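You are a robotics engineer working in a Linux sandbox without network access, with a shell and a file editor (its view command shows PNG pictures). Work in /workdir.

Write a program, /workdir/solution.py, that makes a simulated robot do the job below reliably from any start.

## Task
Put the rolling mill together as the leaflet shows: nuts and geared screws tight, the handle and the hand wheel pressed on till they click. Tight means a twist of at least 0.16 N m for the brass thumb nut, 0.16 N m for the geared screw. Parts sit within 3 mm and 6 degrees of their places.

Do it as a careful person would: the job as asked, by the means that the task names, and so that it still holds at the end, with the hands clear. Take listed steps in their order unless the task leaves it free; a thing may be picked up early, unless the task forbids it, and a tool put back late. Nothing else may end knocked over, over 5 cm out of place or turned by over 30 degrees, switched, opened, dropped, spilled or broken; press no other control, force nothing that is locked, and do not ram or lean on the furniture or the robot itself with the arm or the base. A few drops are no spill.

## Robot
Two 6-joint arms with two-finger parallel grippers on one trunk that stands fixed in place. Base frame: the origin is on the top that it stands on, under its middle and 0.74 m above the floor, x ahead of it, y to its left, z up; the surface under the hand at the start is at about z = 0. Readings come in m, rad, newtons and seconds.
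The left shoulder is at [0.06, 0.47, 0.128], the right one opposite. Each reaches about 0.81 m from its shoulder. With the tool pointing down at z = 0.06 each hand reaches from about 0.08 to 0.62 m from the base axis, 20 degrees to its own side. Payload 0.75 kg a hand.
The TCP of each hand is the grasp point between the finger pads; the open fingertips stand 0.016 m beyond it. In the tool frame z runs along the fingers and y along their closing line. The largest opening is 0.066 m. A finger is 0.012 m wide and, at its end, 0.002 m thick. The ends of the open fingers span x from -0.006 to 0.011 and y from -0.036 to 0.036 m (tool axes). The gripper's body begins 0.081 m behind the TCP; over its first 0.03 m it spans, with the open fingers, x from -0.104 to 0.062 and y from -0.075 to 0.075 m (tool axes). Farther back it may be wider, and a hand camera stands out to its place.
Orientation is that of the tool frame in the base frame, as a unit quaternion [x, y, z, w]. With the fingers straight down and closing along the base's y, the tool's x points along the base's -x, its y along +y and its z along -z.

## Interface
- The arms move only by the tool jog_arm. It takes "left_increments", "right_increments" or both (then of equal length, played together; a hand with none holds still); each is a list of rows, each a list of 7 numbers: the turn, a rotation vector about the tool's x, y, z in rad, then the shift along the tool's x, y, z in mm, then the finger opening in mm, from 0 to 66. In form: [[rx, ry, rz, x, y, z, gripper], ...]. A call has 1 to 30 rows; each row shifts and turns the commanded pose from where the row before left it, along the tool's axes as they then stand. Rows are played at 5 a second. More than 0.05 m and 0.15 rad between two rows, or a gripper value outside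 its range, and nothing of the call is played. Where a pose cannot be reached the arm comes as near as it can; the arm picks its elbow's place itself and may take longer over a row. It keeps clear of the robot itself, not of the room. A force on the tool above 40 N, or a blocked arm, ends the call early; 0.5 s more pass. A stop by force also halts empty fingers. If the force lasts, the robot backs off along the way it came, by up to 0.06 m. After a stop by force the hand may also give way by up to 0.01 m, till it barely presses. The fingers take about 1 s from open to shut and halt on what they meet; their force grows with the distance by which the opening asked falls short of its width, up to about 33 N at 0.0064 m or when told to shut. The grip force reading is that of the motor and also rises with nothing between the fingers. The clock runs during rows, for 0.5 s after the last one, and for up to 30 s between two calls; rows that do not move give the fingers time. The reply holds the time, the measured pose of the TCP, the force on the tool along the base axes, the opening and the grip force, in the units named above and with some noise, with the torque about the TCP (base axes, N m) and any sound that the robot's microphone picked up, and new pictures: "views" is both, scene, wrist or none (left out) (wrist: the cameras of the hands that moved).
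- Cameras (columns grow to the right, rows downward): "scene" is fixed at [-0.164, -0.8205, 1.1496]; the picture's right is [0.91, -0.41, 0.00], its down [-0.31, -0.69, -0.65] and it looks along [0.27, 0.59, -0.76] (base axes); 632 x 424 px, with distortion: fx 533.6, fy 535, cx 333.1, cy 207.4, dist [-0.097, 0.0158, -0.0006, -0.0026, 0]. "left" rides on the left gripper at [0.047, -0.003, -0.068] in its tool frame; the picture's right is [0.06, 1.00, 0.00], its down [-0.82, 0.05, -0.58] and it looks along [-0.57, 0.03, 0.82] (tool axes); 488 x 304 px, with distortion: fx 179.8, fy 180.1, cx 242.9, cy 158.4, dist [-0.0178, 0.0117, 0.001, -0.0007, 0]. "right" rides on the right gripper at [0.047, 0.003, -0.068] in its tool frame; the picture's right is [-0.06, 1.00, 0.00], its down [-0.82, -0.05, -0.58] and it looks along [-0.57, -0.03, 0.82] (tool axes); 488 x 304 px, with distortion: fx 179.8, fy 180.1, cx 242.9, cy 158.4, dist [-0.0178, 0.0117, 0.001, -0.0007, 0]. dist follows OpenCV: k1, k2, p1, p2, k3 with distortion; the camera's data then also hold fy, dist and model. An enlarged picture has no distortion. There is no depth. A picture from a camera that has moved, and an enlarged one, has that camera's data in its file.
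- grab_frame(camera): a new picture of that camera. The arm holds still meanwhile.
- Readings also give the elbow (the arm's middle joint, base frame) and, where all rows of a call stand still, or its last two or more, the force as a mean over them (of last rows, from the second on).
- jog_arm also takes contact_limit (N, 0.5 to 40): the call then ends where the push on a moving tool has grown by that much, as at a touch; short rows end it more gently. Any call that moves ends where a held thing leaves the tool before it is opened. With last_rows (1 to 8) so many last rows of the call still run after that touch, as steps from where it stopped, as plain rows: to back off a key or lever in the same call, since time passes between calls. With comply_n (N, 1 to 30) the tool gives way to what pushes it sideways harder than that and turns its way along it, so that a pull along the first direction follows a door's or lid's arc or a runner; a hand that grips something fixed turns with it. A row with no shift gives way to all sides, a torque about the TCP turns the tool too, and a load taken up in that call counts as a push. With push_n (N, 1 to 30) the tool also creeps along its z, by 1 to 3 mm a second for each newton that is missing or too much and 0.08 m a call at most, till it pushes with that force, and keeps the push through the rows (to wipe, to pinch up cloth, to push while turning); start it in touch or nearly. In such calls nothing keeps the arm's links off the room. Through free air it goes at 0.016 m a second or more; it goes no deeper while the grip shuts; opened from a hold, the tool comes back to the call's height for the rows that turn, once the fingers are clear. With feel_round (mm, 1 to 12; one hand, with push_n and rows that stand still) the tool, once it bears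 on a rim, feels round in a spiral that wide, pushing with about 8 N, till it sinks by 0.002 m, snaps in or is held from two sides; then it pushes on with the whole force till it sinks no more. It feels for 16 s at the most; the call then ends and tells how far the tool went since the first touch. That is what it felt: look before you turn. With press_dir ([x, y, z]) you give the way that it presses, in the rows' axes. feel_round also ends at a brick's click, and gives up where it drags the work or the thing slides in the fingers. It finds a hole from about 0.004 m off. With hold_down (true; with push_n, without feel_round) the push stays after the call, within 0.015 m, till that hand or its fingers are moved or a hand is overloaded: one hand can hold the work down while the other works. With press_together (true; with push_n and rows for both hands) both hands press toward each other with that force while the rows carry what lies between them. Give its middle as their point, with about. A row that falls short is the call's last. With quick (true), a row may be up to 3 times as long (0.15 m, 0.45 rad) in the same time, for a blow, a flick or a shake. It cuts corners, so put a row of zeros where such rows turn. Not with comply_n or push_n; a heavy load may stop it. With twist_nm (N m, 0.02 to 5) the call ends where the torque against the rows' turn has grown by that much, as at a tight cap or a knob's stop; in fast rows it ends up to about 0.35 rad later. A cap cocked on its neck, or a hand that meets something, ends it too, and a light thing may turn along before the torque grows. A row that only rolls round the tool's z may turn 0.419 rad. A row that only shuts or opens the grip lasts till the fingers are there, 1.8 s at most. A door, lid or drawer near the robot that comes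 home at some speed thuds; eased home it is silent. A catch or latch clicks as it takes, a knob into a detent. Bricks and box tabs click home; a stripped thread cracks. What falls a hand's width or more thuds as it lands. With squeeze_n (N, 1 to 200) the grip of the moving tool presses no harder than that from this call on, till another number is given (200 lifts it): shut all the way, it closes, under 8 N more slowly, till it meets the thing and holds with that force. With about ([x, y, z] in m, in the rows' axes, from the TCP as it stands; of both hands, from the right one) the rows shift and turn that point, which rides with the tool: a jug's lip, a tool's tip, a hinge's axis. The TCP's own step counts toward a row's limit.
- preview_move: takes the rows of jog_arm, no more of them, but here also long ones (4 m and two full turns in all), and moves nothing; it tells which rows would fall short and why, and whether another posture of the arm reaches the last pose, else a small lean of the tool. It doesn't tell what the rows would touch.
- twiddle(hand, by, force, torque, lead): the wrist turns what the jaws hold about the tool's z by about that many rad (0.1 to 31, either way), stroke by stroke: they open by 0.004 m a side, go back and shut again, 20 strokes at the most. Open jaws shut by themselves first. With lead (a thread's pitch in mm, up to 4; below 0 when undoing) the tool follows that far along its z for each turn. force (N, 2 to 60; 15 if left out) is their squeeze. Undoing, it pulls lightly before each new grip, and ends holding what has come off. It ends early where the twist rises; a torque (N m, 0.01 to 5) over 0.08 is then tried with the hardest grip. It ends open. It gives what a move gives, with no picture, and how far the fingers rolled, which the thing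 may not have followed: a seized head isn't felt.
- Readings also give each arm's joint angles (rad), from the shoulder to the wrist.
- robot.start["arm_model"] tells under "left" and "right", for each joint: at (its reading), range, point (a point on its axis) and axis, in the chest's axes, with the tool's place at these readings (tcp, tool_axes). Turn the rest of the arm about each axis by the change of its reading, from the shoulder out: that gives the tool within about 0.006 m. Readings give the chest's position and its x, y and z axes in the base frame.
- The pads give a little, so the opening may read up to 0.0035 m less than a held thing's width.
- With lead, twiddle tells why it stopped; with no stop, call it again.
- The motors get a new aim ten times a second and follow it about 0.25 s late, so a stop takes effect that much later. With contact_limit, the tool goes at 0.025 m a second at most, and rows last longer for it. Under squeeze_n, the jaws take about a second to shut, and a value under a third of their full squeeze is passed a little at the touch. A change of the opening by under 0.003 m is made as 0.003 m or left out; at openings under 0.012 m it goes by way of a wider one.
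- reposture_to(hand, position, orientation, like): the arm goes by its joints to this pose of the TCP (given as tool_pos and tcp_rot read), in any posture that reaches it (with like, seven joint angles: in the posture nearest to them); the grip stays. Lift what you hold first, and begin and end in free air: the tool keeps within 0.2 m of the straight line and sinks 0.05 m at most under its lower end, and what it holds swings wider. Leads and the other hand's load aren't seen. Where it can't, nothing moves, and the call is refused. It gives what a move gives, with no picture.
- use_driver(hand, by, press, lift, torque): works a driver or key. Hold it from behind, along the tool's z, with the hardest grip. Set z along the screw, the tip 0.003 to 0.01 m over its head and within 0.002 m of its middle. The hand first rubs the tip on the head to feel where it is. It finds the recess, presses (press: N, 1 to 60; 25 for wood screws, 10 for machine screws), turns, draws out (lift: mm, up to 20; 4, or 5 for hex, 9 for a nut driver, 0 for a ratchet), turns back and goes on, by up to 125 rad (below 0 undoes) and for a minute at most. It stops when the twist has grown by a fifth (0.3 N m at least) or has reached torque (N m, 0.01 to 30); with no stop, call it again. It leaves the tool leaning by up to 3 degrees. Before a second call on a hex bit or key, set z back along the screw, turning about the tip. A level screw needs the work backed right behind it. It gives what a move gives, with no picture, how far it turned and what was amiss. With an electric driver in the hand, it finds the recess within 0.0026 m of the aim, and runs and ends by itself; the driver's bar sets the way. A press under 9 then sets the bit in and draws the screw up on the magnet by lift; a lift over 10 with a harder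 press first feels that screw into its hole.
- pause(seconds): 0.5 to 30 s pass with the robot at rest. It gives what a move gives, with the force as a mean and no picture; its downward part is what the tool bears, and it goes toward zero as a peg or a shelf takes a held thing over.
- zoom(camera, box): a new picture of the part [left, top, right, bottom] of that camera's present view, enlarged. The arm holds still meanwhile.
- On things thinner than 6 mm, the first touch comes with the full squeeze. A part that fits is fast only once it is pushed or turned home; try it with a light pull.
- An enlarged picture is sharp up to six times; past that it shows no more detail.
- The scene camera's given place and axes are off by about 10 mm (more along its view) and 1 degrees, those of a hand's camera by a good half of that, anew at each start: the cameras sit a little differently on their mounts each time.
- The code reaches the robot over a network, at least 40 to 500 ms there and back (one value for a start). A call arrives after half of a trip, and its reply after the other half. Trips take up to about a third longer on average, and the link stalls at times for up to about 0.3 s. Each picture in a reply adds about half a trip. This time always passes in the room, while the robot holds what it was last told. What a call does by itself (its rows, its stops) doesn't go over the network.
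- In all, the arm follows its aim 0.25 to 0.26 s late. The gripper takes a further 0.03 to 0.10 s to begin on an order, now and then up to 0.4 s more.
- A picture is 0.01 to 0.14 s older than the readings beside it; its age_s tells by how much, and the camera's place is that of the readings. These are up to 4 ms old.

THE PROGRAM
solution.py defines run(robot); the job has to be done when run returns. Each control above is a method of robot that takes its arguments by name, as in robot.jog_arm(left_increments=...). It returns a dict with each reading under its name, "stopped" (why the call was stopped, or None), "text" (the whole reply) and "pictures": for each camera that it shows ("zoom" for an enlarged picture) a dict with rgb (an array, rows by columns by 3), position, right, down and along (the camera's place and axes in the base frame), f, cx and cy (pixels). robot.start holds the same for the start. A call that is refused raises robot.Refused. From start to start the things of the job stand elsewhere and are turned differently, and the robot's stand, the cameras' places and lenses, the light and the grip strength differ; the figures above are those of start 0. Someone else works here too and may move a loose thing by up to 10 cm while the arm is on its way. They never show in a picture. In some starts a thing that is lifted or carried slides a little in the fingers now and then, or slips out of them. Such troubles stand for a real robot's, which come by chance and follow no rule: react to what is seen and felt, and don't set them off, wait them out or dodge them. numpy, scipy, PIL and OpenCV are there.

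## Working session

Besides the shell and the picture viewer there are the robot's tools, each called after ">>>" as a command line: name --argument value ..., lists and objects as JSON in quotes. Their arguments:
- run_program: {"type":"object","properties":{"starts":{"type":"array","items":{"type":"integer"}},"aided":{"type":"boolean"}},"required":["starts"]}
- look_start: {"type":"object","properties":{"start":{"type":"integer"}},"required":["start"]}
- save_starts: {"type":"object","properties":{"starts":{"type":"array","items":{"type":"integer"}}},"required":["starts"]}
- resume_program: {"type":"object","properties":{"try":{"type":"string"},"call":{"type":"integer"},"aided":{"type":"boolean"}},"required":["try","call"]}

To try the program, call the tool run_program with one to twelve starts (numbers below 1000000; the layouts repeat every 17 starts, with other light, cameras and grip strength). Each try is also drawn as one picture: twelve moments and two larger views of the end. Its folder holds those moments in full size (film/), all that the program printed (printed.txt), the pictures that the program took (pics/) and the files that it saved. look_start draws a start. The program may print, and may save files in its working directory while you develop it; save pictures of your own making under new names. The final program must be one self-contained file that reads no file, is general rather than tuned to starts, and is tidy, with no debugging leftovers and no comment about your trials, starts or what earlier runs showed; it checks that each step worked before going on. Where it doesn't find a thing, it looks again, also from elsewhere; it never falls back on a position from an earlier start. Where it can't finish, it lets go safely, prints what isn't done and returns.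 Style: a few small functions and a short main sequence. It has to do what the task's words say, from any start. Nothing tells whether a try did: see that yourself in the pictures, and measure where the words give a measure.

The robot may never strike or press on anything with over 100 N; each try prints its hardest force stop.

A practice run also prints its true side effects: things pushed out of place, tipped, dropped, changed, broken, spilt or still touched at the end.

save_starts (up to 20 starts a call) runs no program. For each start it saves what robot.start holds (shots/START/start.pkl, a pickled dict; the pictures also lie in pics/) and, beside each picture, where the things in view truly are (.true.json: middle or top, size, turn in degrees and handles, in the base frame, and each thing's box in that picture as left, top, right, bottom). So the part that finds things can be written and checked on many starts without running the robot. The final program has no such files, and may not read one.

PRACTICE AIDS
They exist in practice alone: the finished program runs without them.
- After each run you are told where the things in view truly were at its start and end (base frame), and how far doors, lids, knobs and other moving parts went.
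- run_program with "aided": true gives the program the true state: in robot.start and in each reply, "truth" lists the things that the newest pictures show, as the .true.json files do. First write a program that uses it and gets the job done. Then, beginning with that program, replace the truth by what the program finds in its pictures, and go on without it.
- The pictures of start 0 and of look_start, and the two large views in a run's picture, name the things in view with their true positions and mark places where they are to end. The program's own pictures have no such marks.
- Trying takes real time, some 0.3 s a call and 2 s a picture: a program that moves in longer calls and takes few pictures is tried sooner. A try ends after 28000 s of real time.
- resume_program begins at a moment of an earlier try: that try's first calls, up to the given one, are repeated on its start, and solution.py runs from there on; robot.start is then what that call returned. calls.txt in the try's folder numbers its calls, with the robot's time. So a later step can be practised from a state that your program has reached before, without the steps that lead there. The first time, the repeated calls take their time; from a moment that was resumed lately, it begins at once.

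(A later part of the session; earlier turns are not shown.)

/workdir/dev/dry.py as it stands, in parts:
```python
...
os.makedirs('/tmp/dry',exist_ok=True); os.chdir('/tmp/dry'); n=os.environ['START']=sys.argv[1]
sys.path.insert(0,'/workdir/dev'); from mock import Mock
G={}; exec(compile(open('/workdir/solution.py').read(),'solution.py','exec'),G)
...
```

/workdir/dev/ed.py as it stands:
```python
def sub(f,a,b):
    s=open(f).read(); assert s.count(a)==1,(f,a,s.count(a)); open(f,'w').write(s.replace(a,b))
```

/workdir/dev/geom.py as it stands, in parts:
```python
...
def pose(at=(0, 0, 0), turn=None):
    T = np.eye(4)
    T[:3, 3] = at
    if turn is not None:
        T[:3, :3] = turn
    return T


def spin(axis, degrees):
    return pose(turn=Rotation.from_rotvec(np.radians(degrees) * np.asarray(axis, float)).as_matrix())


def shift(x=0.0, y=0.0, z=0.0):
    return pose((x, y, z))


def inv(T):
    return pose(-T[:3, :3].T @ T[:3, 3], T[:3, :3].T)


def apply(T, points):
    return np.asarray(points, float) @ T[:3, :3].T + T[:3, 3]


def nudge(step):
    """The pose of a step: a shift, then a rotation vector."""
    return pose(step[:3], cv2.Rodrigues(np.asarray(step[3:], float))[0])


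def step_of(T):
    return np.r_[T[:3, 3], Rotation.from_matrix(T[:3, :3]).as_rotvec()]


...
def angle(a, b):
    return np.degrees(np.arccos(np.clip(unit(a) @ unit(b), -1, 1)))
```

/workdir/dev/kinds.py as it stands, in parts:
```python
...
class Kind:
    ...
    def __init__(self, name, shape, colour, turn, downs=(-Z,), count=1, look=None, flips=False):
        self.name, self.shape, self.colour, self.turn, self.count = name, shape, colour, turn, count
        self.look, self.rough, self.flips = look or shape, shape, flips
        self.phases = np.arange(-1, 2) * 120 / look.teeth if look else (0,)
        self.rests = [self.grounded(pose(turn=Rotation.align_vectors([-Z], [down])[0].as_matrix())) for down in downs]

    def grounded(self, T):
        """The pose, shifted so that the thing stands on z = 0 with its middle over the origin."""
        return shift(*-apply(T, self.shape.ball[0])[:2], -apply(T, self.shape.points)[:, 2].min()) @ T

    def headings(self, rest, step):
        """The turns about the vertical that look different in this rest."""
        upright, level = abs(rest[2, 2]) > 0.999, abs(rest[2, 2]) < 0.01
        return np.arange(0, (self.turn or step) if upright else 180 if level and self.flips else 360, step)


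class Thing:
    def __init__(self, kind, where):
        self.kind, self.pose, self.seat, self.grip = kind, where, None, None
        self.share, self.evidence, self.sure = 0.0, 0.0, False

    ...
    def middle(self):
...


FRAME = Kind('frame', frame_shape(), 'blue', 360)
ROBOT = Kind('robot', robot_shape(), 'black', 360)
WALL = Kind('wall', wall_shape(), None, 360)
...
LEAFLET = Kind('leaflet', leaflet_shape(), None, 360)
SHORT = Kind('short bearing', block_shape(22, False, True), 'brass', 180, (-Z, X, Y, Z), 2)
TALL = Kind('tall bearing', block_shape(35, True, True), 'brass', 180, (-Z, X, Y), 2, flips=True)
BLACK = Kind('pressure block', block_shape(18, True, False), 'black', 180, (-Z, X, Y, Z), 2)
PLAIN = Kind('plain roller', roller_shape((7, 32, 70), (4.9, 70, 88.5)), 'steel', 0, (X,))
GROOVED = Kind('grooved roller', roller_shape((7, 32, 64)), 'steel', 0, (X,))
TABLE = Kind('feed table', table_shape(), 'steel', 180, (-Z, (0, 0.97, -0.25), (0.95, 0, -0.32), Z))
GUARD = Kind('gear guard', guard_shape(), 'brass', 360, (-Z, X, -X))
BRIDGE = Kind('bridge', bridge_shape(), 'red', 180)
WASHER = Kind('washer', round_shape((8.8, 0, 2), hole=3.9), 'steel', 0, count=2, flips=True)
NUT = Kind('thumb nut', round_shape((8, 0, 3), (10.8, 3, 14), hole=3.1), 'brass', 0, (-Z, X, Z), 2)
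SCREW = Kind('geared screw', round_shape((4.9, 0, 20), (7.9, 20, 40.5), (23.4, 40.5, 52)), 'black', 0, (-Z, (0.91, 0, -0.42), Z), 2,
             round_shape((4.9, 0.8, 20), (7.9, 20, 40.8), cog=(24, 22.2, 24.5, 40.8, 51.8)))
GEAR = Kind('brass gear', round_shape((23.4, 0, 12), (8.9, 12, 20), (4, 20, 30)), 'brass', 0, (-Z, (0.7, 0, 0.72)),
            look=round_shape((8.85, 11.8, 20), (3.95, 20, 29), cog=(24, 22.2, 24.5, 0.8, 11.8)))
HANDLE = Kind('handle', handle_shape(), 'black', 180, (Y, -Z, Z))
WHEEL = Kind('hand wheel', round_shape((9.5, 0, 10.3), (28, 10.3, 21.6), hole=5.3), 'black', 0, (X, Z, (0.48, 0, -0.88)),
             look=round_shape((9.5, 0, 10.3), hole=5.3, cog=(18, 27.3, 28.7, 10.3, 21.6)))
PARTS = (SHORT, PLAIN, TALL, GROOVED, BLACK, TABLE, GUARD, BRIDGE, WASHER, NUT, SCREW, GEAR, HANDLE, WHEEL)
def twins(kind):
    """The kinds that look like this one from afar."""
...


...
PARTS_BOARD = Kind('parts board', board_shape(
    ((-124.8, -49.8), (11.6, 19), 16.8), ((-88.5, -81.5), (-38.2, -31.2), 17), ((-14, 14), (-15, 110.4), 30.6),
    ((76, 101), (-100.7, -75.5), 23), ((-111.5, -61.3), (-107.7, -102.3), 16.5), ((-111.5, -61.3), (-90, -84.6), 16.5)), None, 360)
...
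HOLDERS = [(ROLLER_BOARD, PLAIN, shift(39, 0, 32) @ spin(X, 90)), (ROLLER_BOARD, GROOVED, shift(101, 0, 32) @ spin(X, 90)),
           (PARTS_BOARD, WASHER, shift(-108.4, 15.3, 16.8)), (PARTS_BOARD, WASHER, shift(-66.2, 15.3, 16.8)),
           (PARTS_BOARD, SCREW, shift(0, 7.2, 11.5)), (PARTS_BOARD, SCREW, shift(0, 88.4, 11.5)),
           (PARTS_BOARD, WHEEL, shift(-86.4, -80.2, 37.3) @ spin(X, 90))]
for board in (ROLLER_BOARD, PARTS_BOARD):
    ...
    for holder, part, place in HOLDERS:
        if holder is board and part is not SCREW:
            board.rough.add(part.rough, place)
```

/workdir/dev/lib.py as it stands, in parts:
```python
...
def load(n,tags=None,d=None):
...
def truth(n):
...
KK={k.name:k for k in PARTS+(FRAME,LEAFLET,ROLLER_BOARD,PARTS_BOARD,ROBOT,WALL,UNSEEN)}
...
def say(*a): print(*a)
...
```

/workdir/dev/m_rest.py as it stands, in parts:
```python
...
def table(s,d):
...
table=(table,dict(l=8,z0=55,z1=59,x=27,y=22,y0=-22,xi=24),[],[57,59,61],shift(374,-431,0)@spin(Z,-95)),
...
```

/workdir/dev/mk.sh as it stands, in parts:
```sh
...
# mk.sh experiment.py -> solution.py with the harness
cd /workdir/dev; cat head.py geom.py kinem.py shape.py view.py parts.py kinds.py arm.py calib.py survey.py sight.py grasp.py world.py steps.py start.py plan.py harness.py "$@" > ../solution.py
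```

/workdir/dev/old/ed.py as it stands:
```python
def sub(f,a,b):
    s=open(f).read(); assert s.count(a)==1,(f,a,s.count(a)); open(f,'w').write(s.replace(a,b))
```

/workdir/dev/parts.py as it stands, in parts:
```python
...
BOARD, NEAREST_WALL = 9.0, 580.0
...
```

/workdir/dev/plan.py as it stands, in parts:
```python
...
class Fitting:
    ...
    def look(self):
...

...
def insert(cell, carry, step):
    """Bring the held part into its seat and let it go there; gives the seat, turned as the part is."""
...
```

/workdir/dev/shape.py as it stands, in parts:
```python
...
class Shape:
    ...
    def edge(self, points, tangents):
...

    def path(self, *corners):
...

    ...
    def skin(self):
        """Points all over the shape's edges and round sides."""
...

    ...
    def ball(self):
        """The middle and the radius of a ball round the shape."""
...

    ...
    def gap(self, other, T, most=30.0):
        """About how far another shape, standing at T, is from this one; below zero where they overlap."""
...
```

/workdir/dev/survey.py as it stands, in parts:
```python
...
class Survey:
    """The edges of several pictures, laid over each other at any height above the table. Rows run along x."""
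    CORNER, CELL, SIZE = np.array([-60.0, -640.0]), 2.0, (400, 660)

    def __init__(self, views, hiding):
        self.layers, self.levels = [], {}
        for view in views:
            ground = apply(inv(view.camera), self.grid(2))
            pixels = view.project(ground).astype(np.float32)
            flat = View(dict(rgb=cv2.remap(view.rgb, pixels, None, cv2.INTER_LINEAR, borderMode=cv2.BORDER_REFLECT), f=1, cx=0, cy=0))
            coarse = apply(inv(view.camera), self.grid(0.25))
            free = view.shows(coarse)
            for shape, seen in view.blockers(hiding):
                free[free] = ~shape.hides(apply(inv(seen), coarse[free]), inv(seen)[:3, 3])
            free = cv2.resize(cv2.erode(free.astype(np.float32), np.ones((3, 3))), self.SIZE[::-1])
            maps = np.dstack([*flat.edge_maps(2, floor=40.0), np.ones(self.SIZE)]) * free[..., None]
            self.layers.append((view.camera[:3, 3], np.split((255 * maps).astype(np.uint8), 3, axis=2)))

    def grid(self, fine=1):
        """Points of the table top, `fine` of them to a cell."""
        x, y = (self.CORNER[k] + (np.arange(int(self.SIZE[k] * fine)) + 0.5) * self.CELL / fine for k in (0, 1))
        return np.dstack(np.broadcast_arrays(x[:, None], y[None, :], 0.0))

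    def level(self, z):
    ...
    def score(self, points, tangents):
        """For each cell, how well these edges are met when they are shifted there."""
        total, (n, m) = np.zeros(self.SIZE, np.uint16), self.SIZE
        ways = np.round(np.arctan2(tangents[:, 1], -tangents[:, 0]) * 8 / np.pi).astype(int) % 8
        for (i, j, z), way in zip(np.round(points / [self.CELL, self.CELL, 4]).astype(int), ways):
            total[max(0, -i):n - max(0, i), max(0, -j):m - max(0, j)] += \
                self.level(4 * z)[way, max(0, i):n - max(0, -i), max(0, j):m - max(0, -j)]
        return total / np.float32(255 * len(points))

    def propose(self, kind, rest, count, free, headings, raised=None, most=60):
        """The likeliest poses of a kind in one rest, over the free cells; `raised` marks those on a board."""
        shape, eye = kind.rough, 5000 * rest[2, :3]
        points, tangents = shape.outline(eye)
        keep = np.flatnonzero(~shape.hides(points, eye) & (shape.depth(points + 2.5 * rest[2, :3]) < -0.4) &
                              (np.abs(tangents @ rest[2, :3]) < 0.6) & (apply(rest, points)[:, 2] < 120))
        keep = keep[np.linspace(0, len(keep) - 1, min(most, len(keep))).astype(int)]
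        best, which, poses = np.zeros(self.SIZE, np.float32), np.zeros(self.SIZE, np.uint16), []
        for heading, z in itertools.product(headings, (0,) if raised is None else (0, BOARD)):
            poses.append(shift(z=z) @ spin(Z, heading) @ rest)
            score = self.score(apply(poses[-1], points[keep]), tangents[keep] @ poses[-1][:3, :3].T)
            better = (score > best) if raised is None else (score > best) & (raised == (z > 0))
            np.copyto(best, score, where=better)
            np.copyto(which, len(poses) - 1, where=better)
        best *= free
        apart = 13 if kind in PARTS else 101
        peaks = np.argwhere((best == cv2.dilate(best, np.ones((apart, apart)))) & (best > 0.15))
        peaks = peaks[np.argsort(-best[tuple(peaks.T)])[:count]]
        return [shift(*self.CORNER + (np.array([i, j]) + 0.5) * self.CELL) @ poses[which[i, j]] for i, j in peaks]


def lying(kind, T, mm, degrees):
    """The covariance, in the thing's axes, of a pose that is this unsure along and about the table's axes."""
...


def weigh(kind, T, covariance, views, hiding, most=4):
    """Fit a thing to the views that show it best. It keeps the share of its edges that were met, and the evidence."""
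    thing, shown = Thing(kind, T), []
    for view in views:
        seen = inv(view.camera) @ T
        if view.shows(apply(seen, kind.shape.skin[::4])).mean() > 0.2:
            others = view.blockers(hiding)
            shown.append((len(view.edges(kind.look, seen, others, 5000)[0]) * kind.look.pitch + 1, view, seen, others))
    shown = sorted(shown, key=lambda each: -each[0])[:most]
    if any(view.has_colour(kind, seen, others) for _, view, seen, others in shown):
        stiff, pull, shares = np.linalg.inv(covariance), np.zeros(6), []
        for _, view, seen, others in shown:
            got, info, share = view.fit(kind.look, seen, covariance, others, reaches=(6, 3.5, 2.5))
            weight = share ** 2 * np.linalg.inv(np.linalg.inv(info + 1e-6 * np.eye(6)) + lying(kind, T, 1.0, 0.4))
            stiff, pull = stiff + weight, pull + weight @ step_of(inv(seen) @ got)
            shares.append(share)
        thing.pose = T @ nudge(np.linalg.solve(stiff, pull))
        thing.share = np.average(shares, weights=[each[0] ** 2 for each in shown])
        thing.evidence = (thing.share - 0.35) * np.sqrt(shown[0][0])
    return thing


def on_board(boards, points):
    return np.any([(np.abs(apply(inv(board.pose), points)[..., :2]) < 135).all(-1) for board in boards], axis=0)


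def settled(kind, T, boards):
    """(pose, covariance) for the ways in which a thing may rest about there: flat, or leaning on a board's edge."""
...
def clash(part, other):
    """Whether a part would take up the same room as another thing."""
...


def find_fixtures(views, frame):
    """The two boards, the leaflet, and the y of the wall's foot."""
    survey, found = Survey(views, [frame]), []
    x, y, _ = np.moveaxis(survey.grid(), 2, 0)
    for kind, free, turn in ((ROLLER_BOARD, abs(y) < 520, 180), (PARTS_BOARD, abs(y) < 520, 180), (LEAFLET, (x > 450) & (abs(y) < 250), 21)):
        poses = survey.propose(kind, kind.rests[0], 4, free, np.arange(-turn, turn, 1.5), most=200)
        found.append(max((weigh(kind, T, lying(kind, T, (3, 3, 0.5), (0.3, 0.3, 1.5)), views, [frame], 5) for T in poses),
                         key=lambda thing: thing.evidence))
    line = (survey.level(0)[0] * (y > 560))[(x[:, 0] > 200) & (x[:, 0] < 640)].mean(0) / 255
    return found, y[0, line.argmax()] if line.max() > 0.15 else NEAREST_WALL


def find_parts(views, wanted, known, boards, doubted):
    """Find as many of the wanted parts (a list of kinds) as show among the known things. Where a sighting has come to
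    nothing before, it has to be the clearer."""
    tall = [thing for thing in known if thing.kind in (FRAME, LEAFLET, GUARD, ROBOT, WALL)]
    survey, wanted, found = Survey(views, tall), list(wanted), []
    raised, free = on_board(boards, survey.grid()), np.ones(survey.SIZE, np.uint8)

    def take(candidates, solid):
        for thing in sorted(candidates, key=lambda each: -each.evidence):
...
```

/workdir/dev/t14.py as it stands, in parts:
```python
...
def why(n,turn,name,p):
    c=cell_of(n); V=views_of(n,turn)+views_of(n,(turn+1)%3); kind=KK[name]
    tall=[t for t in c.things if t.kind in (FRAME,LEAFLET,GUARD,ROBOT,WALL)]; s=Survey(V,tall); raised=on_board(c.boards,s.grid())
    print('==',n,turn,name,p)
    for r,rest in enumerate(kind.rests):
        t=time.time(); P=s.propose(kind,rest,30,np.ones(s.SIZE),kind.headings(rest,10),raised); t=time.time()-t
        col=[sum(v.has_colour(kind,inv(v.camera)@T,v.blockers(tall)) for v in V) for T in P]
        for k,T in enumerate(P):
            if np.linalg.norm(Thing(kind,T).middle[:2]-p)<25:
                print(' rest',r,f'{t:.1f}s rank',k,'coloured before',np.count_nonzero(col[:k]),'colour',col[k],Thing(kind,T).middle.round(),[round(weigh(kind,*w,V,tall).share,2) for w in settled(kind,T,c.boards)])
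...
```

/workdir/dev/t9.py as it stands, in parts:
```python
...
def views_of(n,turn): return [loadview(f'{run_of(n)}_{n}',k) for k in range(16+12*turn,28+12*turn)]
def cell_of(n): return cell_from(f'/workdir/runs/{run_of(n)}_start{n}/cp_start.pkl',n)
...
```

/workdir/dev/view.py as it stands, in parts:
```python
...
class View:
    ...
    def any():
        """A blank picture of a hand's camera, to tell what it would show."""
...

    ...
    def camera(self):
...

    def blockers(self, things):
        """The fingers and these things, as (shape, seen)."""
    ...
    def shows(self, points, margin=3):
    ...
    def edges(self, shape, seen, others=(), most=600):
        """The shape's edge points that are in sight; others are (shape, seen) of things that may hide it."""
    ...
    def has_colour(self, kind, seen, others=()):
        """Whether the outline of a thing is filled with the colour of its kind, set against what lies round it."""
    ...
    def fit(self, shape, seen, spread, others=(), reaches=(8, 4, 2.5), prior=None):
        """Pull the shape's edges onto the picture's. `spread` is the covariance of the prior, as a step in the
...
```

View /workdir/pics/m.png

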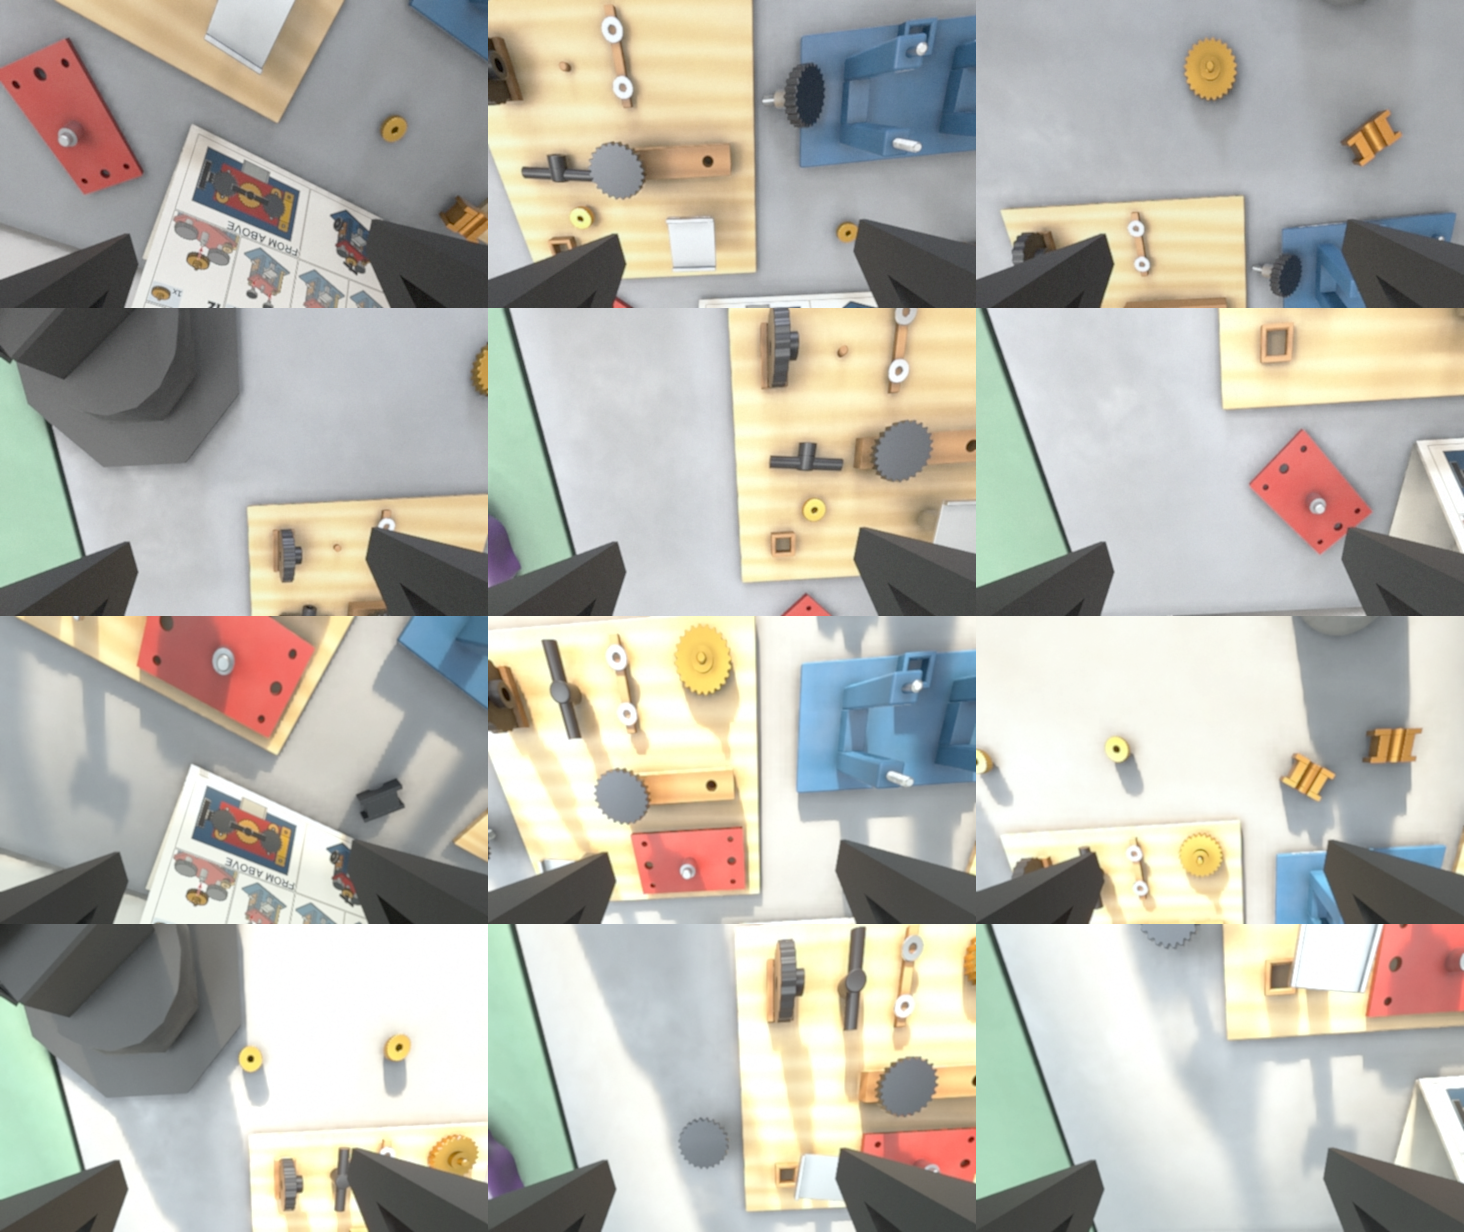

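```bash
cd /workdir/dev; cat > /tmp/e4.py <<'EOF'
import sys; sys.path.insert(0,'/workdir/dev')
from ed import sub
sub('survey.py','''    """The edges of several pictures, laid over each other at any height above the table. Rows run along x."""''',
'''    """The edges of several pictures, laid over each other at any height above the table. Rows run along x.
    What the `hiding` things cover is left out, and so are the edges of the `explained` ones."""''')
sub('survey.py',"def __init__(self, views, hiding):","def __init__(self, views, hiding, explained=()):")
sub('survey.py','''            maps = np.dstack([*flat''','''            eye, unknown = view.camera[:3, 3], np.ones(self.SIZE, np.float32)
            for thing in explained:
                points = apply(thing.pose, view.edges(thing.kind.look, inv(view.camera) @ thing.pose, most=1000)[0]) - eye
                cells = ((eye - points * eye[2] / points[:, 2:])[:, :2] - self.CORNER) / self.CELL
                unknown[tuple(np.clip(cells, 0, np.array(self.SIZE) - 1).astype(int).T)] = 0
            free *= cv2.erode(unknown, np.ones((3, 3)))
            maps = np.dstack([*flat''')
sub('survey.py',"self.layers.append((view.camera[:3, 3], np.split","self.layers.append((eye, np.split")
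sub('survey.py','''        """The likeliest poses of a kind in one rest, over the free cells; `raised` marks those on a board."""''',
'''        """(score, pose) for the likeliest places of a kind in one rest, over the free cells; `raised` marks those on a board."""''')
sub('survey.py',"return [shift(*self.CORNER + (np.array([i, j]) + 0.5) * self.CELL) @ poses[which[i, j]] for i, j in peaks]",
"return [(best[i, j], shift(*self.CORNER + (np.array([i, j]) + 0.5) * self.CELL) @ poses[which[i, j]]) for i, j in peaks]")
sub('survey.py',"(0.3, 0.3, 1.5)), views, [frame], 5) for T in poses)","(0.3, 0.3, 1.5)), views, [frame], 5) for _, T in poses)")
s=open('survey.py').read()
a=s.index("def weigh("); b=s.index("def on_board")
s=s[:a]+'''def weigh(kind, T, covariance, views, hiding, most=4, reach=6):
    """Fit a thing to the views that show it best. It keeps the share of its edges that they all bear out, and the evidence."""
    thing, shown = Thing(kind, T), []
    for view in views:
        seen = inv(view.camera) @ T
        if view.shows(apply(seen, kind.shape.skin[::4])).mean() > 0.2:
            others = view.blockers(hiding)
            shown.append((len(view.edges(kind.look, seen, others, 5000)[0]) * kind.look.pitch + 1, view, inv(view.camera), others))
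    shown = sorted(shown, key=lambda each: -each[0])[:most]
    if sum(view.has_colour(kind, back @ T, others) for _, view, back, others in shown) < max(len(shown) / 3, 1):
        return thing
    for allowed, reaches in ((covariance, (reach, reach * 0.6, 2.5)), (lying(kind, T, 1.0, 1.0), (2.5, 2.5))):
        T, stiff, pull, shares = thing.pose, np.linalg.inv(allowed), np.zeros(6), []
        for _, view, back, others in shown:
            got, info, share = view.fit(kind.look, back @ T, allowed, others, reaches)
            weight = share ** 2 * np.linalg.inv(np.linalg.inv(info + 1e-6 * np.eye(6)) + lying(kind, T, 1.0, 0.4))
            stiff, pull = stiff + weight, pull + weight @ step_of(inv(back @ T) @ got)
            shares.append(share)
        thing.pose = T @ nudge(np.linalg.solve(stiff, pull))
        thing.share = np.average(shares, weights=[each[0] ** 2 for each in shown])
        thing.evidence = (thing.share - 0.35) * np.sqrt(shown[0][0])
        if thing.share < 0.35:
            break
    return thing


'''+s[b:]
a=s.index("def find_parts(")
s=s[:a]+'''def coloured(kind, proposals, views, hiding):
    """The proposed poses, the likeliest first, at which some view shows the kind's colour."""
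    return (T for _, T in sorted(proposals, key=lambda each: -each[0])
            if any(view.has_colour(kind, inv(view.camera) @ T, view.blockers(hiding)) for view in views))


def propped(kind, T, things):
    """The pose, raised till the part no longer sinks into any of the things."""
    near = [thing for thing in things if thing.kind.shape.gap(kind.shape, inv(thing.pose) @ T, 1) < 0]
    return next((shift(z=z) @ T for z in range(0, 21, 2)
                 if all(thing.kind.shape.gap(kind.shape, inv(thing.pose) @ shift(z=z) @ T, 1) > -2.5 for thing in near)), T)


class Finder:
    """Finds the wanted parts (a list of kinds) among the known things. Where a sighting has come to nothing before,
    it has to be the clearer."""

    def __init__(self, views, wanted, known, boards, doubted):
        self.views, self.wanted, self.known, self.boards, self.doubted, self.found = views, list(wanted), known, boards, doubted, []
        self.tall = [thing for thing in known if thing.kind in (FRAME, LEAFLET, GUARD, ROBOT, WALL)]

    def take(self, candidates, solid, least=0.42):
        for thing in sorted(candidates, key=lambda each: -each.evidence):
            doubts = sum(other.kind is thing.kind and np.linalg.norm(other.middle - thing.middle) < 12 for other in self.doubted)
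            if thing.share > least + 0.09 * doubts and thing.kind in self.wanted and not any(clash(thing, other) for other in solid + self.found):
                self.wanted.remove(thing.kind)
                self.found.append(thing)

    def free(self):
        """The cells of a survey over which no part is known."""
        free = np.ones(Survey.SIZE, np.uint8)
        for thing in self.known + self.found:
            if thing.kind in PARTS:
                cells = (apply(thing.pose, thing.kind.shape.skin)[:, :2] - Survey.CORNER) / Survey.CELL
                cv2.fillConvexPoly(free, cv2.convexHull(cells[:, ::-1].astype(np.int32)), 0)
        return free

    def in_holders(self):
        places = [(kind, board.pose @ place @ spin(Z, phase)) for board in self.boards for holder, kind, place in HOLDERS
                  if holder is board.kind and kind in self.wanted for phase in kind.phases]
        self.take([weigh(kind, T, lying(kind, T, (2, 2, 1), 2), self.views, self.tall) for kind, T in places],
                  [thing for thing in self.known if thing not in self.boards])

    def at_rest(self):
        """Parts that lie level, or lean on a board's edge."""
        survey = Survey(self.views, self.tall)
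        raised = on_board(self.boards, survey.grid())
        for family in ([BRIDGE], [GUARD], [PLAIN, GROOVED], [SHORT, TALL, GEAR], [BLACK, SCREW, HANDLE, WHEEL], [TABLE], [NUT], [WASHER]):
            candidates, free = [], self.free()
            for kind in (kind for kind in family if kind in self.wanted):
                for usual, rest in zip([1, 0, 0, 0], kind.rests):
                    proposals = survey.propose(kind, rest, 30, free, kind.headings(rest, 10), raised)
                    for T in itertools.islice(coloured(kind, proposals, self.views, self.tall), 5 if usual else 3):
                        for twin in twins(kind) if usual else (kind,):
                            for way in settled(twin, T, self.boards):
                                candidates.append(weigh(twin, *way, self.views, self.tall))
                                candidates[-1].evidence *= 1 if usual else 0.75
            self.take(candidates, self.known, 0.46)

    def any_way_up(self):
        """Parts that lie on the frame or are propped up on anything."""
        things, hiding = self.known + self.found, [thing for thing in self.tall if thing.kind is not FRAME]
        survey = Survey(self.views, hiding, [thing for thing in things if thing not in hiding])
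        for kind in dict.fromkeys(self.wanted):
            free = self.free()
            proposals = [each for rest in kind.leanings() for each in survey.propose(kind, shift(z=4) @ rest, 4, free, kind.headings(rest, 15), most=40)]
            poses = [propped(kind, shift(z=-4) @ T, things) for T in itertools.islice(coloured(kind, proposals, self.views, self.tall), 24)]
            rough = sorted((weigh(kind, T, lying(kind, T, 3, 7), self.views, self.tall, reach=8) for T in poses), key=lambda each: -each.evidence)
            self.take([weigh(kind, thing.pose @ spin(Z, phase), lying(kind, thing.pose, 2, 4), self.views, self.tall)
                       for thing in rough[:5] for phase in kind.phases], self.known)
            say('odd', kind.name, [(t.middle.round().tolist(), round(float(t.share), 2), round(angle(t.pose[:3, 2], Z))) for t in rough[:5]])


def find_parts(*arguments):
    finder = Finder(*arguments)
    for stage in (finder.in_holders, finder.at_rest, finder.any_way_up):
        if finder.wanted:
            stage()
    return finder.found


'''
open('survey.py','w').write(s)
sub('kinds.py','''        self.rests = [self.grounded(pose(turn=Rotation.align_vectors([-Z], [down])[0].as_matrix())) for down in downs]

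    def grounded(self, T):
        """The pose, shifted so that the thing stands on z = 0 with its middle over the origin."""
        return shift(*-apply(T, self.shape.ball[0])[:2], -apply(T, self.shape.points)[:, 2].min()) @ T
''','''        self.rests = [self.grounded(down) for down in downs]

    def grounded(self, down):
        """The pose in which the thing stands on z = 0 with this direction down and its middle over the origin."""
        T = pose(turn=Rotation.align_vectors([-Z], [down])[0].as_matrix())
        return shift(*-apply(T, self.shape.ball[0])[:2], -apply(T, self.shape.points)[:, 2].min()) @ T

    def leanings(self):
        """Rests about 15 degrees apart, in all directions that look different."""
        return [self.grounded(spin(Z, turn)[:3, :3] @ spin(Y, tilt)[:3, :3] @ -Z) for tilt in range(0, 91 if self.flips else 181, 15)
                for turn in np.linspace(0, self.turn, max(1, round(self.turn / 17 * np.sin(np.radians(tilt)))), endpoint=False)]
''')
sub('kinds.py','''           (PARTS_BOARD, WHEEL,''','''           (PARTS_BOARD, HANDLE, shift(-85, -34.7, 9)), *[(PARTS_BOARD, TABLE, shift(88.5, -88, 9) @ spin(Z, turn)) for turn in (0, 90)],
           (PARTS_BOARD, WHEEL,''')
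sub('kinds.py',"if holder is board and part is not SCREW:","if holder is board and part in (PLAIN, GROOVED, WASHER, WHEEL):")
sub('t14.py',"P=s.propose(kind,rest,30,np.ones(s.SIZE),kind.headings(rest,10),raised)","P=[T for _,T in s.propose(kind,rest,30,np.ones(s.SIZE),kind.headings(rest,10),raised)]")
EOF
python /tmp/e4.py; export OMP_NUM_THREADS=1 OPENBLAS_NUM_THREADS=1; (python t9.py 5:0 12:0 3:0 > /tmp/a.txt 2>&1 & python t9.py 11:0 8:1 10:1 > /tmp/b.txt 2>&1; wait); cat /tmp/a.txt /tmp/b.txt; python t14.py 10 1 'thumb nut' 445 52
```

```text
odd feed table [([419.0, 267.0, 29.0], 0.0, 45), ([417.0, 269.0, 31.0], 0.0, 45), ([416.0, 298.0, 32.0], 0.34, 46), ([411.0, -574.0, 30.0], 0.33, 41), ([416.0, 309.0, 61.0], 0.32, 136)]
5 0 88 19
odd geared screw [([285.0, -67.0, 21.0], 0.58, 47), ([285.0, -37.0, 46.0], 0.46, 131), ([286.0, -37.0, 46.0], 0.39, 133), ([282.0, -67.0, 24.0], 0.36, 32), ([709.0, -155.0, 23.0], 0.0, 90)]
12 0 80 20
3 0 56 20
odd pressure block [([236.0, -101.0, 27.0], 0.36, 95), ([711.0, -149.0, 17.0], 0.0, 45), ([711.0, -153.0, 17.0], 0.0, 135), ([287.0, 139.0, 36.0], 0.0, 45), ([283.0, 165.0, 24.0], 0.0, 45)]
11 0 96 19
odd brass gear [([450.0, -123.0, 22.0], 0.56, 13), ([451.0, -124.0, 17.0], 0.45, 3), ([450.0, -122.0, 13.0], 0.41, 153), ([446.0, -122.0, 25.0], 0.36, 29), ([448.0, -124.0, 14.0], 0.36, 166)]
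8 1 92 20
odd thumb nut [([447.0, 51.0, 9.0], 0.55, 19), ([446.0, 53.0, 12.0], 0.45, 50), ([446.0, 53.0, 12.0], 0.44, 57), ([449.0, -101.0, 18.0], 0.38, 81), ([453.0, -549.0, 13.0], 0.0, 120)]
10 1 71 20
== 10 1 thumb nut [445.  52.]
 rest 0 1.7s rank 0 coloured before 0 colour 6 [447.  53.   7.] [np.float64(0.41)]
 rest 1 1.9s rank 23 coloured before 12 colour 6 [447.  55.  11.] [np.float64(0.4)]
 rest 2 0.9s rank 0 coloured before 0 colour 6 [447.  53.   7.] [np.float64(0.29)]
```

```bash
cd /workdir/dev; cat > t15.py <<'EOF'
"""t15.py start turn kind x y: odd-pose proposals"""
from t9 import *
A=sys.argv[1:]; n,turn,kind,p=int(A[0]),int(A[1]),KK[A[2]],np.array(A[3:5],float)
c=cell_of(n); V=views_of(n,turn)+views_of(n,(turn+1)%3); known=[x for x in c.things if x.kind not in PARTS]
f=Finder(V,[kind],known,c.boards,())
f.found=[Thing(KK[d[0]],d[1]) for d in pickle.load(open(f'/tmp/det/{n}_{turn}.pkl','rb')) if not (d[0]==kind.name and (kind.count==1 or np.linalg.norm(d[1][:2,3]-p)<40))]
things, hiding = f.known + f.found, [thing for thing in f.tall if thing.kind is not FRAME]
s=Survey(V,hiding,[t for t in things if t not in hiding]); t=time.time()
P=sorted([e for rest in kind.leanings() for e in s.propose(kind, shift(z=4) @ rest, 12, f.free(), kind.headings(rest, 15), most=40)],key=lambda e:-e[0])
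print(len(kind.leanings()),len(P),time.time()-t); spots=[]; k=0
for r,(sc,T) in enumerate(P):
    m=Thing(kind,T).middle
    if not any(np.linalg.norm((m-q)[:2])<25 for q in spots) and len(spots)<14:
        spots.append(m); print('spot',r,round(sc,2),m.round(),sum(v.has_colour(kind,inv(v.camera)@T,v.blockers(f.tall)) for v in V))
    if np.linalg.norm(m[:2]-p)<22 and k<8:
        k+=1; T=propped(kind,shift(z=-4)@T,things); w=weigh(kind,T,lying(kind,T,3,7),V,f.tall,reach=8); print('   true?',r,round(sc,2),m.round(),round(angle(T[:3,2],Z)),round(w.share,2),w.middle.round(),round(angle(w.pose[:3,2],Z)))
im=np.hstack([s.level(z).max(0) for z in (16,28)]); cv2.imwrite(f'/workdir/pics/m{n%2}.png' if n!=11 else '/workdir/pics/m2.png',im)
EOF
export OMP_NUM_THREADS=1 OPENBLAS_NUM_THREADS=1; (python t15.py 5 0 'feed table' 220 -381 > /tmp/a.txt 2>&1 & python t15.py 11 0 'pressure block' 397 479 > /tmp/b.txt 2>&1; wait); cat /tmp/a.txt /tmp/b.txt; python -c "
import cv2,numpy as np
cv2.imwrite('../pics/m.png',np.vstack([cv2.imread('../pics/m1.png'),cv2.imread('../pics/m2.png')]))"
```

```text
81 972 24.060569763183594
spot 0 0.56 [ 395. -575.   35.] 1
spot 3 0.52 [417. 309.  51.] 6
spot 4 0.49 [401. 269.  51.] 0
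spot 5 0.48 [ 417. -523.   34.] 2
spot 7 0.48 [ 269. -523.   34.] 2
spot 12 0.48 [ 225. -525.   34.] 2
spot 23 0.45 [397. 361.  51.] 3
spot 28 0.43 [347. 255.  47.] 1
spot 30 0.43 [351. 317.  47.] 5
spot 33 0.42 [ 229. -569.   47.] 2
spot 39 0.42 [469. 291.  47.] 7
spot 41 0.42 [ 271. -567.   47.] 1
spot 47 0.42 [ 431. -565.   47.] 2
spot 55 0.41 [ 303. -565.   47.] 2
   true? 161 0.33 [ 227. -371.   28.] 60 0.38 [ 227. -371.   25.] 62
   true? 193 0.32 [ 227. -373.   35.] 45 0.28 [ 227. -373.   34.] 42
   true? 235 0.31 [ 223. -365.   38.] 30 0.34 [ 223. -365.   34.] 30
   true? 249 0.3 [ 225. -371.   32.] 75 0.34 [ 225. -371.   28.] 73
   true? 254 0.3 [ 227. -373.   20.] 75 0.34 [ 226. -373.   25.] 74
   true? 261 0.3 [ 227. -371.   29.] 75 0.39 [ 226. -372.   31.] 72
   true? 269 0.3 [ 223. -375.   31.] 75 0.45 [ 225. -377.   29.] 73
   true? 287 0.29 [ 227. -369.   28.] 60 0.36 [ 227. -370.   25.] 62
81 972 15.14798641204834
spot 0 0.47 [ 711. -149.   21.] 1
spot 2 0.44 [701. 331.  28.] 0
spot 3 0.43 [ 671. -169.   30.] 0
spot 4 0.43 [ 193. -525.   30.] 0
spot 8 0.42 [287. 139.  28.] 1
spot 10 0.41 [ 307. -535.   28.] 0
spot 11 0.41 [283. 165.  28.] 1
spot 13 0.41 [ 271. -525.   30.] 0
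spot 15 0.41 [703. 379.  28.] 0
spot 16 0.41 [ 155. -535.   28.] 0
spot 18 0.41 [ 453. -525.   30.] 0
spot 20 0.41 [ 555. -525.   30.] 0
spot 21 0.41 [ 367. -525.   30.] 0
spot 22 0.41 [ 343. -535.   28.] 0
   true? 478 0.27 [403. 483.  19.] 15 0.35 [404. 482.  14.] 14
   true? 486 0.26 [399. 481.  24.] 30 0.42 [400. 479.  18.] 28
   true? 501 0.26 [401. 481.  19.] 15 0.78 [402. 478.  13.] 18
   true? 533 0.26 [403. 483.  24.] 30 0.34 [403. 482.  19.] 31
   true? 565 0.26 [405. 481.  27.] 60 0.49 [406. 480.  23.] 67
   true? 572 0.26 [397. 487.  30.] 90 0.35 [398. 486.  26.] 87
   true? 714 0.24 [403. 483.  30.] 60 0.33 [403. 483.  26.] 66
   true? 800 0.23 [405. 483.  26.] 105 0.36 [406. 482.  21.] 102
```

View /workdir/pics/m.png

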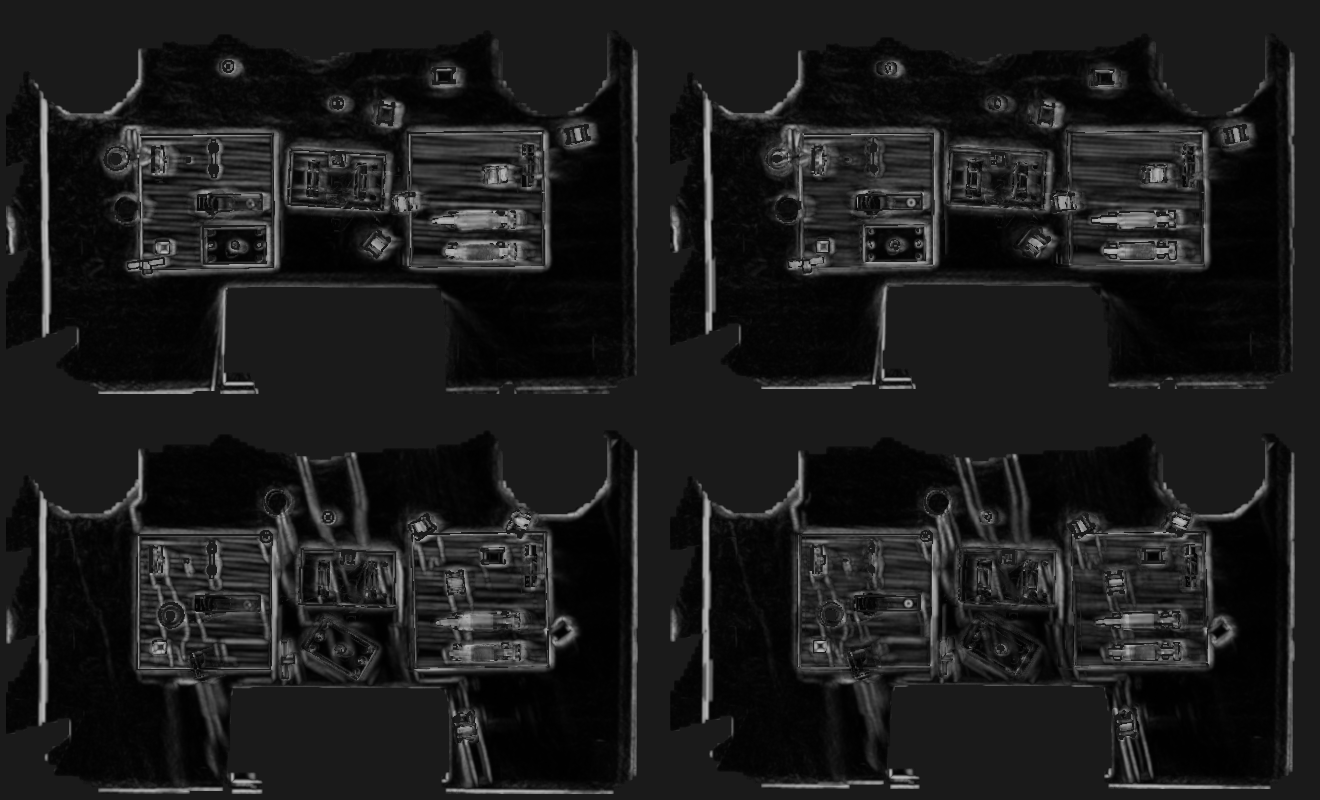

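```bash
cd /workdir/dev; cat > /tmp/e5.py <<'EOF'
import sys; sys.path.insert(0,'/workdir/dev')
from ed import sub
sub('survey.py','''        """For each cell, how well these edges are met when they are shifted there."""
        total, (n, m) = np.zeros(self.SIZE, np.uint16), self.SIZE
        ways = np.round(np.arctan2(tangents[:, 1], -tangents[:, 0]) * 8 / np.pi).astype(int) % 8
        for (i, j, z), way in zip(np.round(points / [self.CELL, self.CELL, 4]).astype(int), ways):
            total[max(0, -i):n - max(0, i), max(0, -j):m - max(0, j)] += \\
                self.level(4 * z)[way, max(0, i):n - max(0, -i), max(0, j):m - max(0, -j)]
        return total / np.float32(255 * len(points))
''','''        """For each cell, how well these edges are met when they are shifted there: those along their main direction
        and those across it, so that a long line counts for little."""
        totals, (n, m) = np.zeros((2, *self.SIZE), np.uint16), self.SIZE
        angles = np.arctan2(tangents[:, 1], -tangents[:, 0])
        across = (np.cos(2 * angles - np.angle(np.exp(2j * angles).sum())) < 0).astype(int)
        for (i, j, z), way, k in zip(np.round(points / [self.CELL, self.CELL, 4]).astype(int), np.round(angles * 8 / np.pi).astype(int), across):
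            totals[k, max(0, -i):n - max(0, i), max(0, -j):m - max(0, j)] += \\
                self.level(4 * z)[way % 8, max(0, i):n - max(0, -i), max(0, j):m - max(0, -j)]
        return cv2.sqrt(cv2.multiply(*totals, scale=1 / np.prod(np.bincount(across, minlength=2) + 1) / 255 ** 2, dtype=cv2.CV_32F))
''')
sub('survey.py',"& (best > 0.15))","& (best > 0.12))")
sub('survey.py','''        free = np.ones(Survey.SIZE, np.uint8)
''','''        x, y, _ = np.moveaxis(Survey.grid(), 2, 0)
        free = ((x < 660) & (y > -545) & (y < NEAREST_WALL + 20)).astype(np.uint8)
''')
sub('survey.py','"""The cells of a survey over which no part is known."""','"""The cells of a survey that lie on the table and over which no part is known."""')
sub('survey.py','''    def grid(self, fine=1):
        """Points of the table top, `fine` of them to a cell."""
        x, y = (self.CORNER[k] + (np.arange(int(self.SIZE[k] * fine)) + 0.5) * self.CELL / fine for k in (0, 1))''','''    @classmethod
    def grid(cls, fine=1):
        """Points of the table top, `fine` of them to a cell."""
        x, y = (cls.CORNER[k] + (np.arange(int(cls.SIZE[k] * fine)) + 0.5) * cls.CELL / fine for k in (0, 1))''')
sub('kinds.py',"self.share, self.evidence, self.sure = 0.0, 0.0, False","self.share, self.evidence, self.sure = 0.0, -np.inf, False")
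sub('t15.py',"k<8","k<16")
EOF
python /tmp/e5.py; export OMP_NUM_THREADS=1 OPENBLAS_NUM_THREADS=1; (python t15.py 5 0 'feed table' 220 -381 > /tmp/a.txt 2>&1 & python t15.py 11 0 'pressure block' 397 479 > /tmp/b.txt 2>&1; wait); cat /tmp/a.txt /tmp/b.txt; python -c "
from lib import *
print([t for t in truth(5) if 'table' in t['name'] or 'gear' in t['name']])"
```

```text
81 696 18.141864776611328
spot 0 0.32 [ 227. -371.   28.] 5
   true? 0 0.32 [ 227. -371.   28.] 60 0.38 [ 227. -371.   25.] 62
spot 1 0.31 [ 217. -341.   31.] 4
spot 4 0.3 [ 641. -179.   37.] 2
   true? 6 0.29 [ 223. -365.   38.] 30 0.34 [ 223. -365.   34.] 30
   true? 8 0.29 [ 227. -373.   35.] 45 0.28 [ 227. -373.   34.] 42
   true? 10 0.29 [ 227. -371.   29.] 75 0.39 [ 226. -372.   31.] 72
   true? 11 0.29 [ 227. -373.   20.] 75 0.34 [ 226. -373.   25.] 74
   true? 13 0.29 [ 225. -373.   31.] 75 0.5 [ 226. -374.   31.] 70
   true? 14 0.29 [ 227. -369.   28.] 60 0.36 [ 227. -370.   25.] 62
   true? 15 0.29 [ 225. -371.   29.] 60 0.37 [ 225. -372.   26.] 56
   true? 18 0.28 [ 229. -371.   24.] 75 0.34 [ 228. -371.   29.] 74
   true? 20 0.28 [ 227. -377.   32.] 75 0.38 [ 227. -378.   29.] 73
spot 21 0.28 [443. -99.  24.] 4
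   true? 24 0.28 [ 227. -377.   32.] 75 0.68 [ 229. -379.   26.] 67
   true? 28 0.28 [ 227. -371.   29.] 60 0.45 [ 227. -371.   25.] 63
   true? 29 0.28 [ 217. -371.   38.] 30 0.33 [ 218. -371.   34.] 29
spot 30 0.28 [229. 415.  43.] 0
   true? 32 0.28 [ 223. -377.   30.] 60 0.38 [ 224. -378.   26.] 58
   true? 41 0.27 [ 231. -363.   35.] 45 0.28 [ 230. -364.   40.] 44
spot 45 0.27 [ 445. -331.   37.] 1
   true? 61 0.26 [ 223. -361.   38.] 30 0.34 [ 223. -362.   39.] 30
spot 63 0.26 [ 377. -123.   38.] 1
spot 68 0.26 [269. 373.  38.] 0
spot 77 0.26 [ 311. -125.   38.] 0
spot 93 0.25 [ 287. -333.   44.] 5
spot 103 0.25 [289. 323.  34.] 0
spot 125 0.25 [ 231. -125.   50.] 2
spot 127 0.25 [305. 383.  35.] 0
spot 128 0.25 [423. 301.  49.] 6
81 804 16.02926754951477
spot 0 0.36 [ 433. -321.   28.] 0
spot 14 0.28 [ 459. -315.   16.] 0
spot 20 0.28 [ 349. -103.   24.] 0
spot 42 0.26 [413. 291.  27.] 7
spot 48 0.25 [ 237. -101.   31.] 3
spot 52 0.25 [ 343. -131.   28.] 0
spot 53 0.25 [403. 483.  19.] 5
   true? 53 0.25 [403. 483.  19.] 15 0.35 [404. 482.  14.] 14
spot 56 0.25 [219. 359.  24.] 0
   true? 57 0.25 [401. 481.  19.] 15 0.78 [402. 478.  13.] 18
   true? 60 0.25 [405. 481.  27.] 60 0.49 [406. 480.  23.] 67
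   true? 62 0.25 [401. 481.  24.] 30 0.44 [401. 479.  16.] 24
   true? 67 0.24 [393. 487.  31.] 105 0.52 [393. 487.  26.] 96
   true? 71 0.24 [403. 483.  24.] 30 0.34 [403. 482.  19.] 31
   true? 76 0.24 [403. 479.  24.] 30 0.29 [404. 478.  19.] 38
spot 82 0.24 [ 153. -521.   30.] 1
spot 84 0.24 [275. 135.  24.] 0
   true? 85 0.24 [405. 483.  13.] 0 0.52 [403. 480.   9.] 12
   true? 87 0.24 [395. 487.  30.] 90 0.35 [395. 487.  27.] 91
spot 92 0.24 [ 435. -347.   13.] 0
spot 100 0.24 [ 241. -341.   21.] 0
   true? 105 0.24 [393. 487.  28.] 90 0.32 [393. 487.  25.] 93
spot 115 0.24 [ 279. -315.   28.] 5
spot 120 0.24 [ 299. -113.   27.] 0
   true? 133 0.23 [399. 479.  24.] 30 0.74 [401. 478.  16.] 21
   true? 134 0.23 [391. 487.  28.] 105 0.5 [392. 486.  24.] 95
   true? 178 0.23 [403. 479.  16.] 15 0.44 [403. 479.  13.] 17
   true? 188 0.23 [407. 485.  19.] 30 0.29 [406. 483.  15.] 26
   true? 208 0.22 [405. 483.  26.] 105 0.36 [406. 482.  21.] 102
   true? 221 0.22 [407. 481.  21.] 60 0.43 [407. 482.  17.] 69
[{'name': 'gear guard', 'centre': [0.276, 0.413, 0.058], 'size': [0.019, 0.08, 0.097], 'yaw': -90.0, 'tilt': 0, 'foot_top_z': [0.009, 0.106], 'box': [385, 1, 503, 69]}, {'name': 'feed table', 'centre': [0.228, -0.381, 0.023], 'size': [0.054, 0.044, 0.066], 'yaw': -105.0, 'tilt': 66, 'foot_top_z': [-0.022, 0.068]}, {'name': 'brass gear', 'centre': [0.256, -0.41, 0.015], 'size': [0.047, 0.047, 0.03], 'yaw': -58.0, 'tilt': 0, 'foot_top_z': [0.0, 0.03]}]
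```

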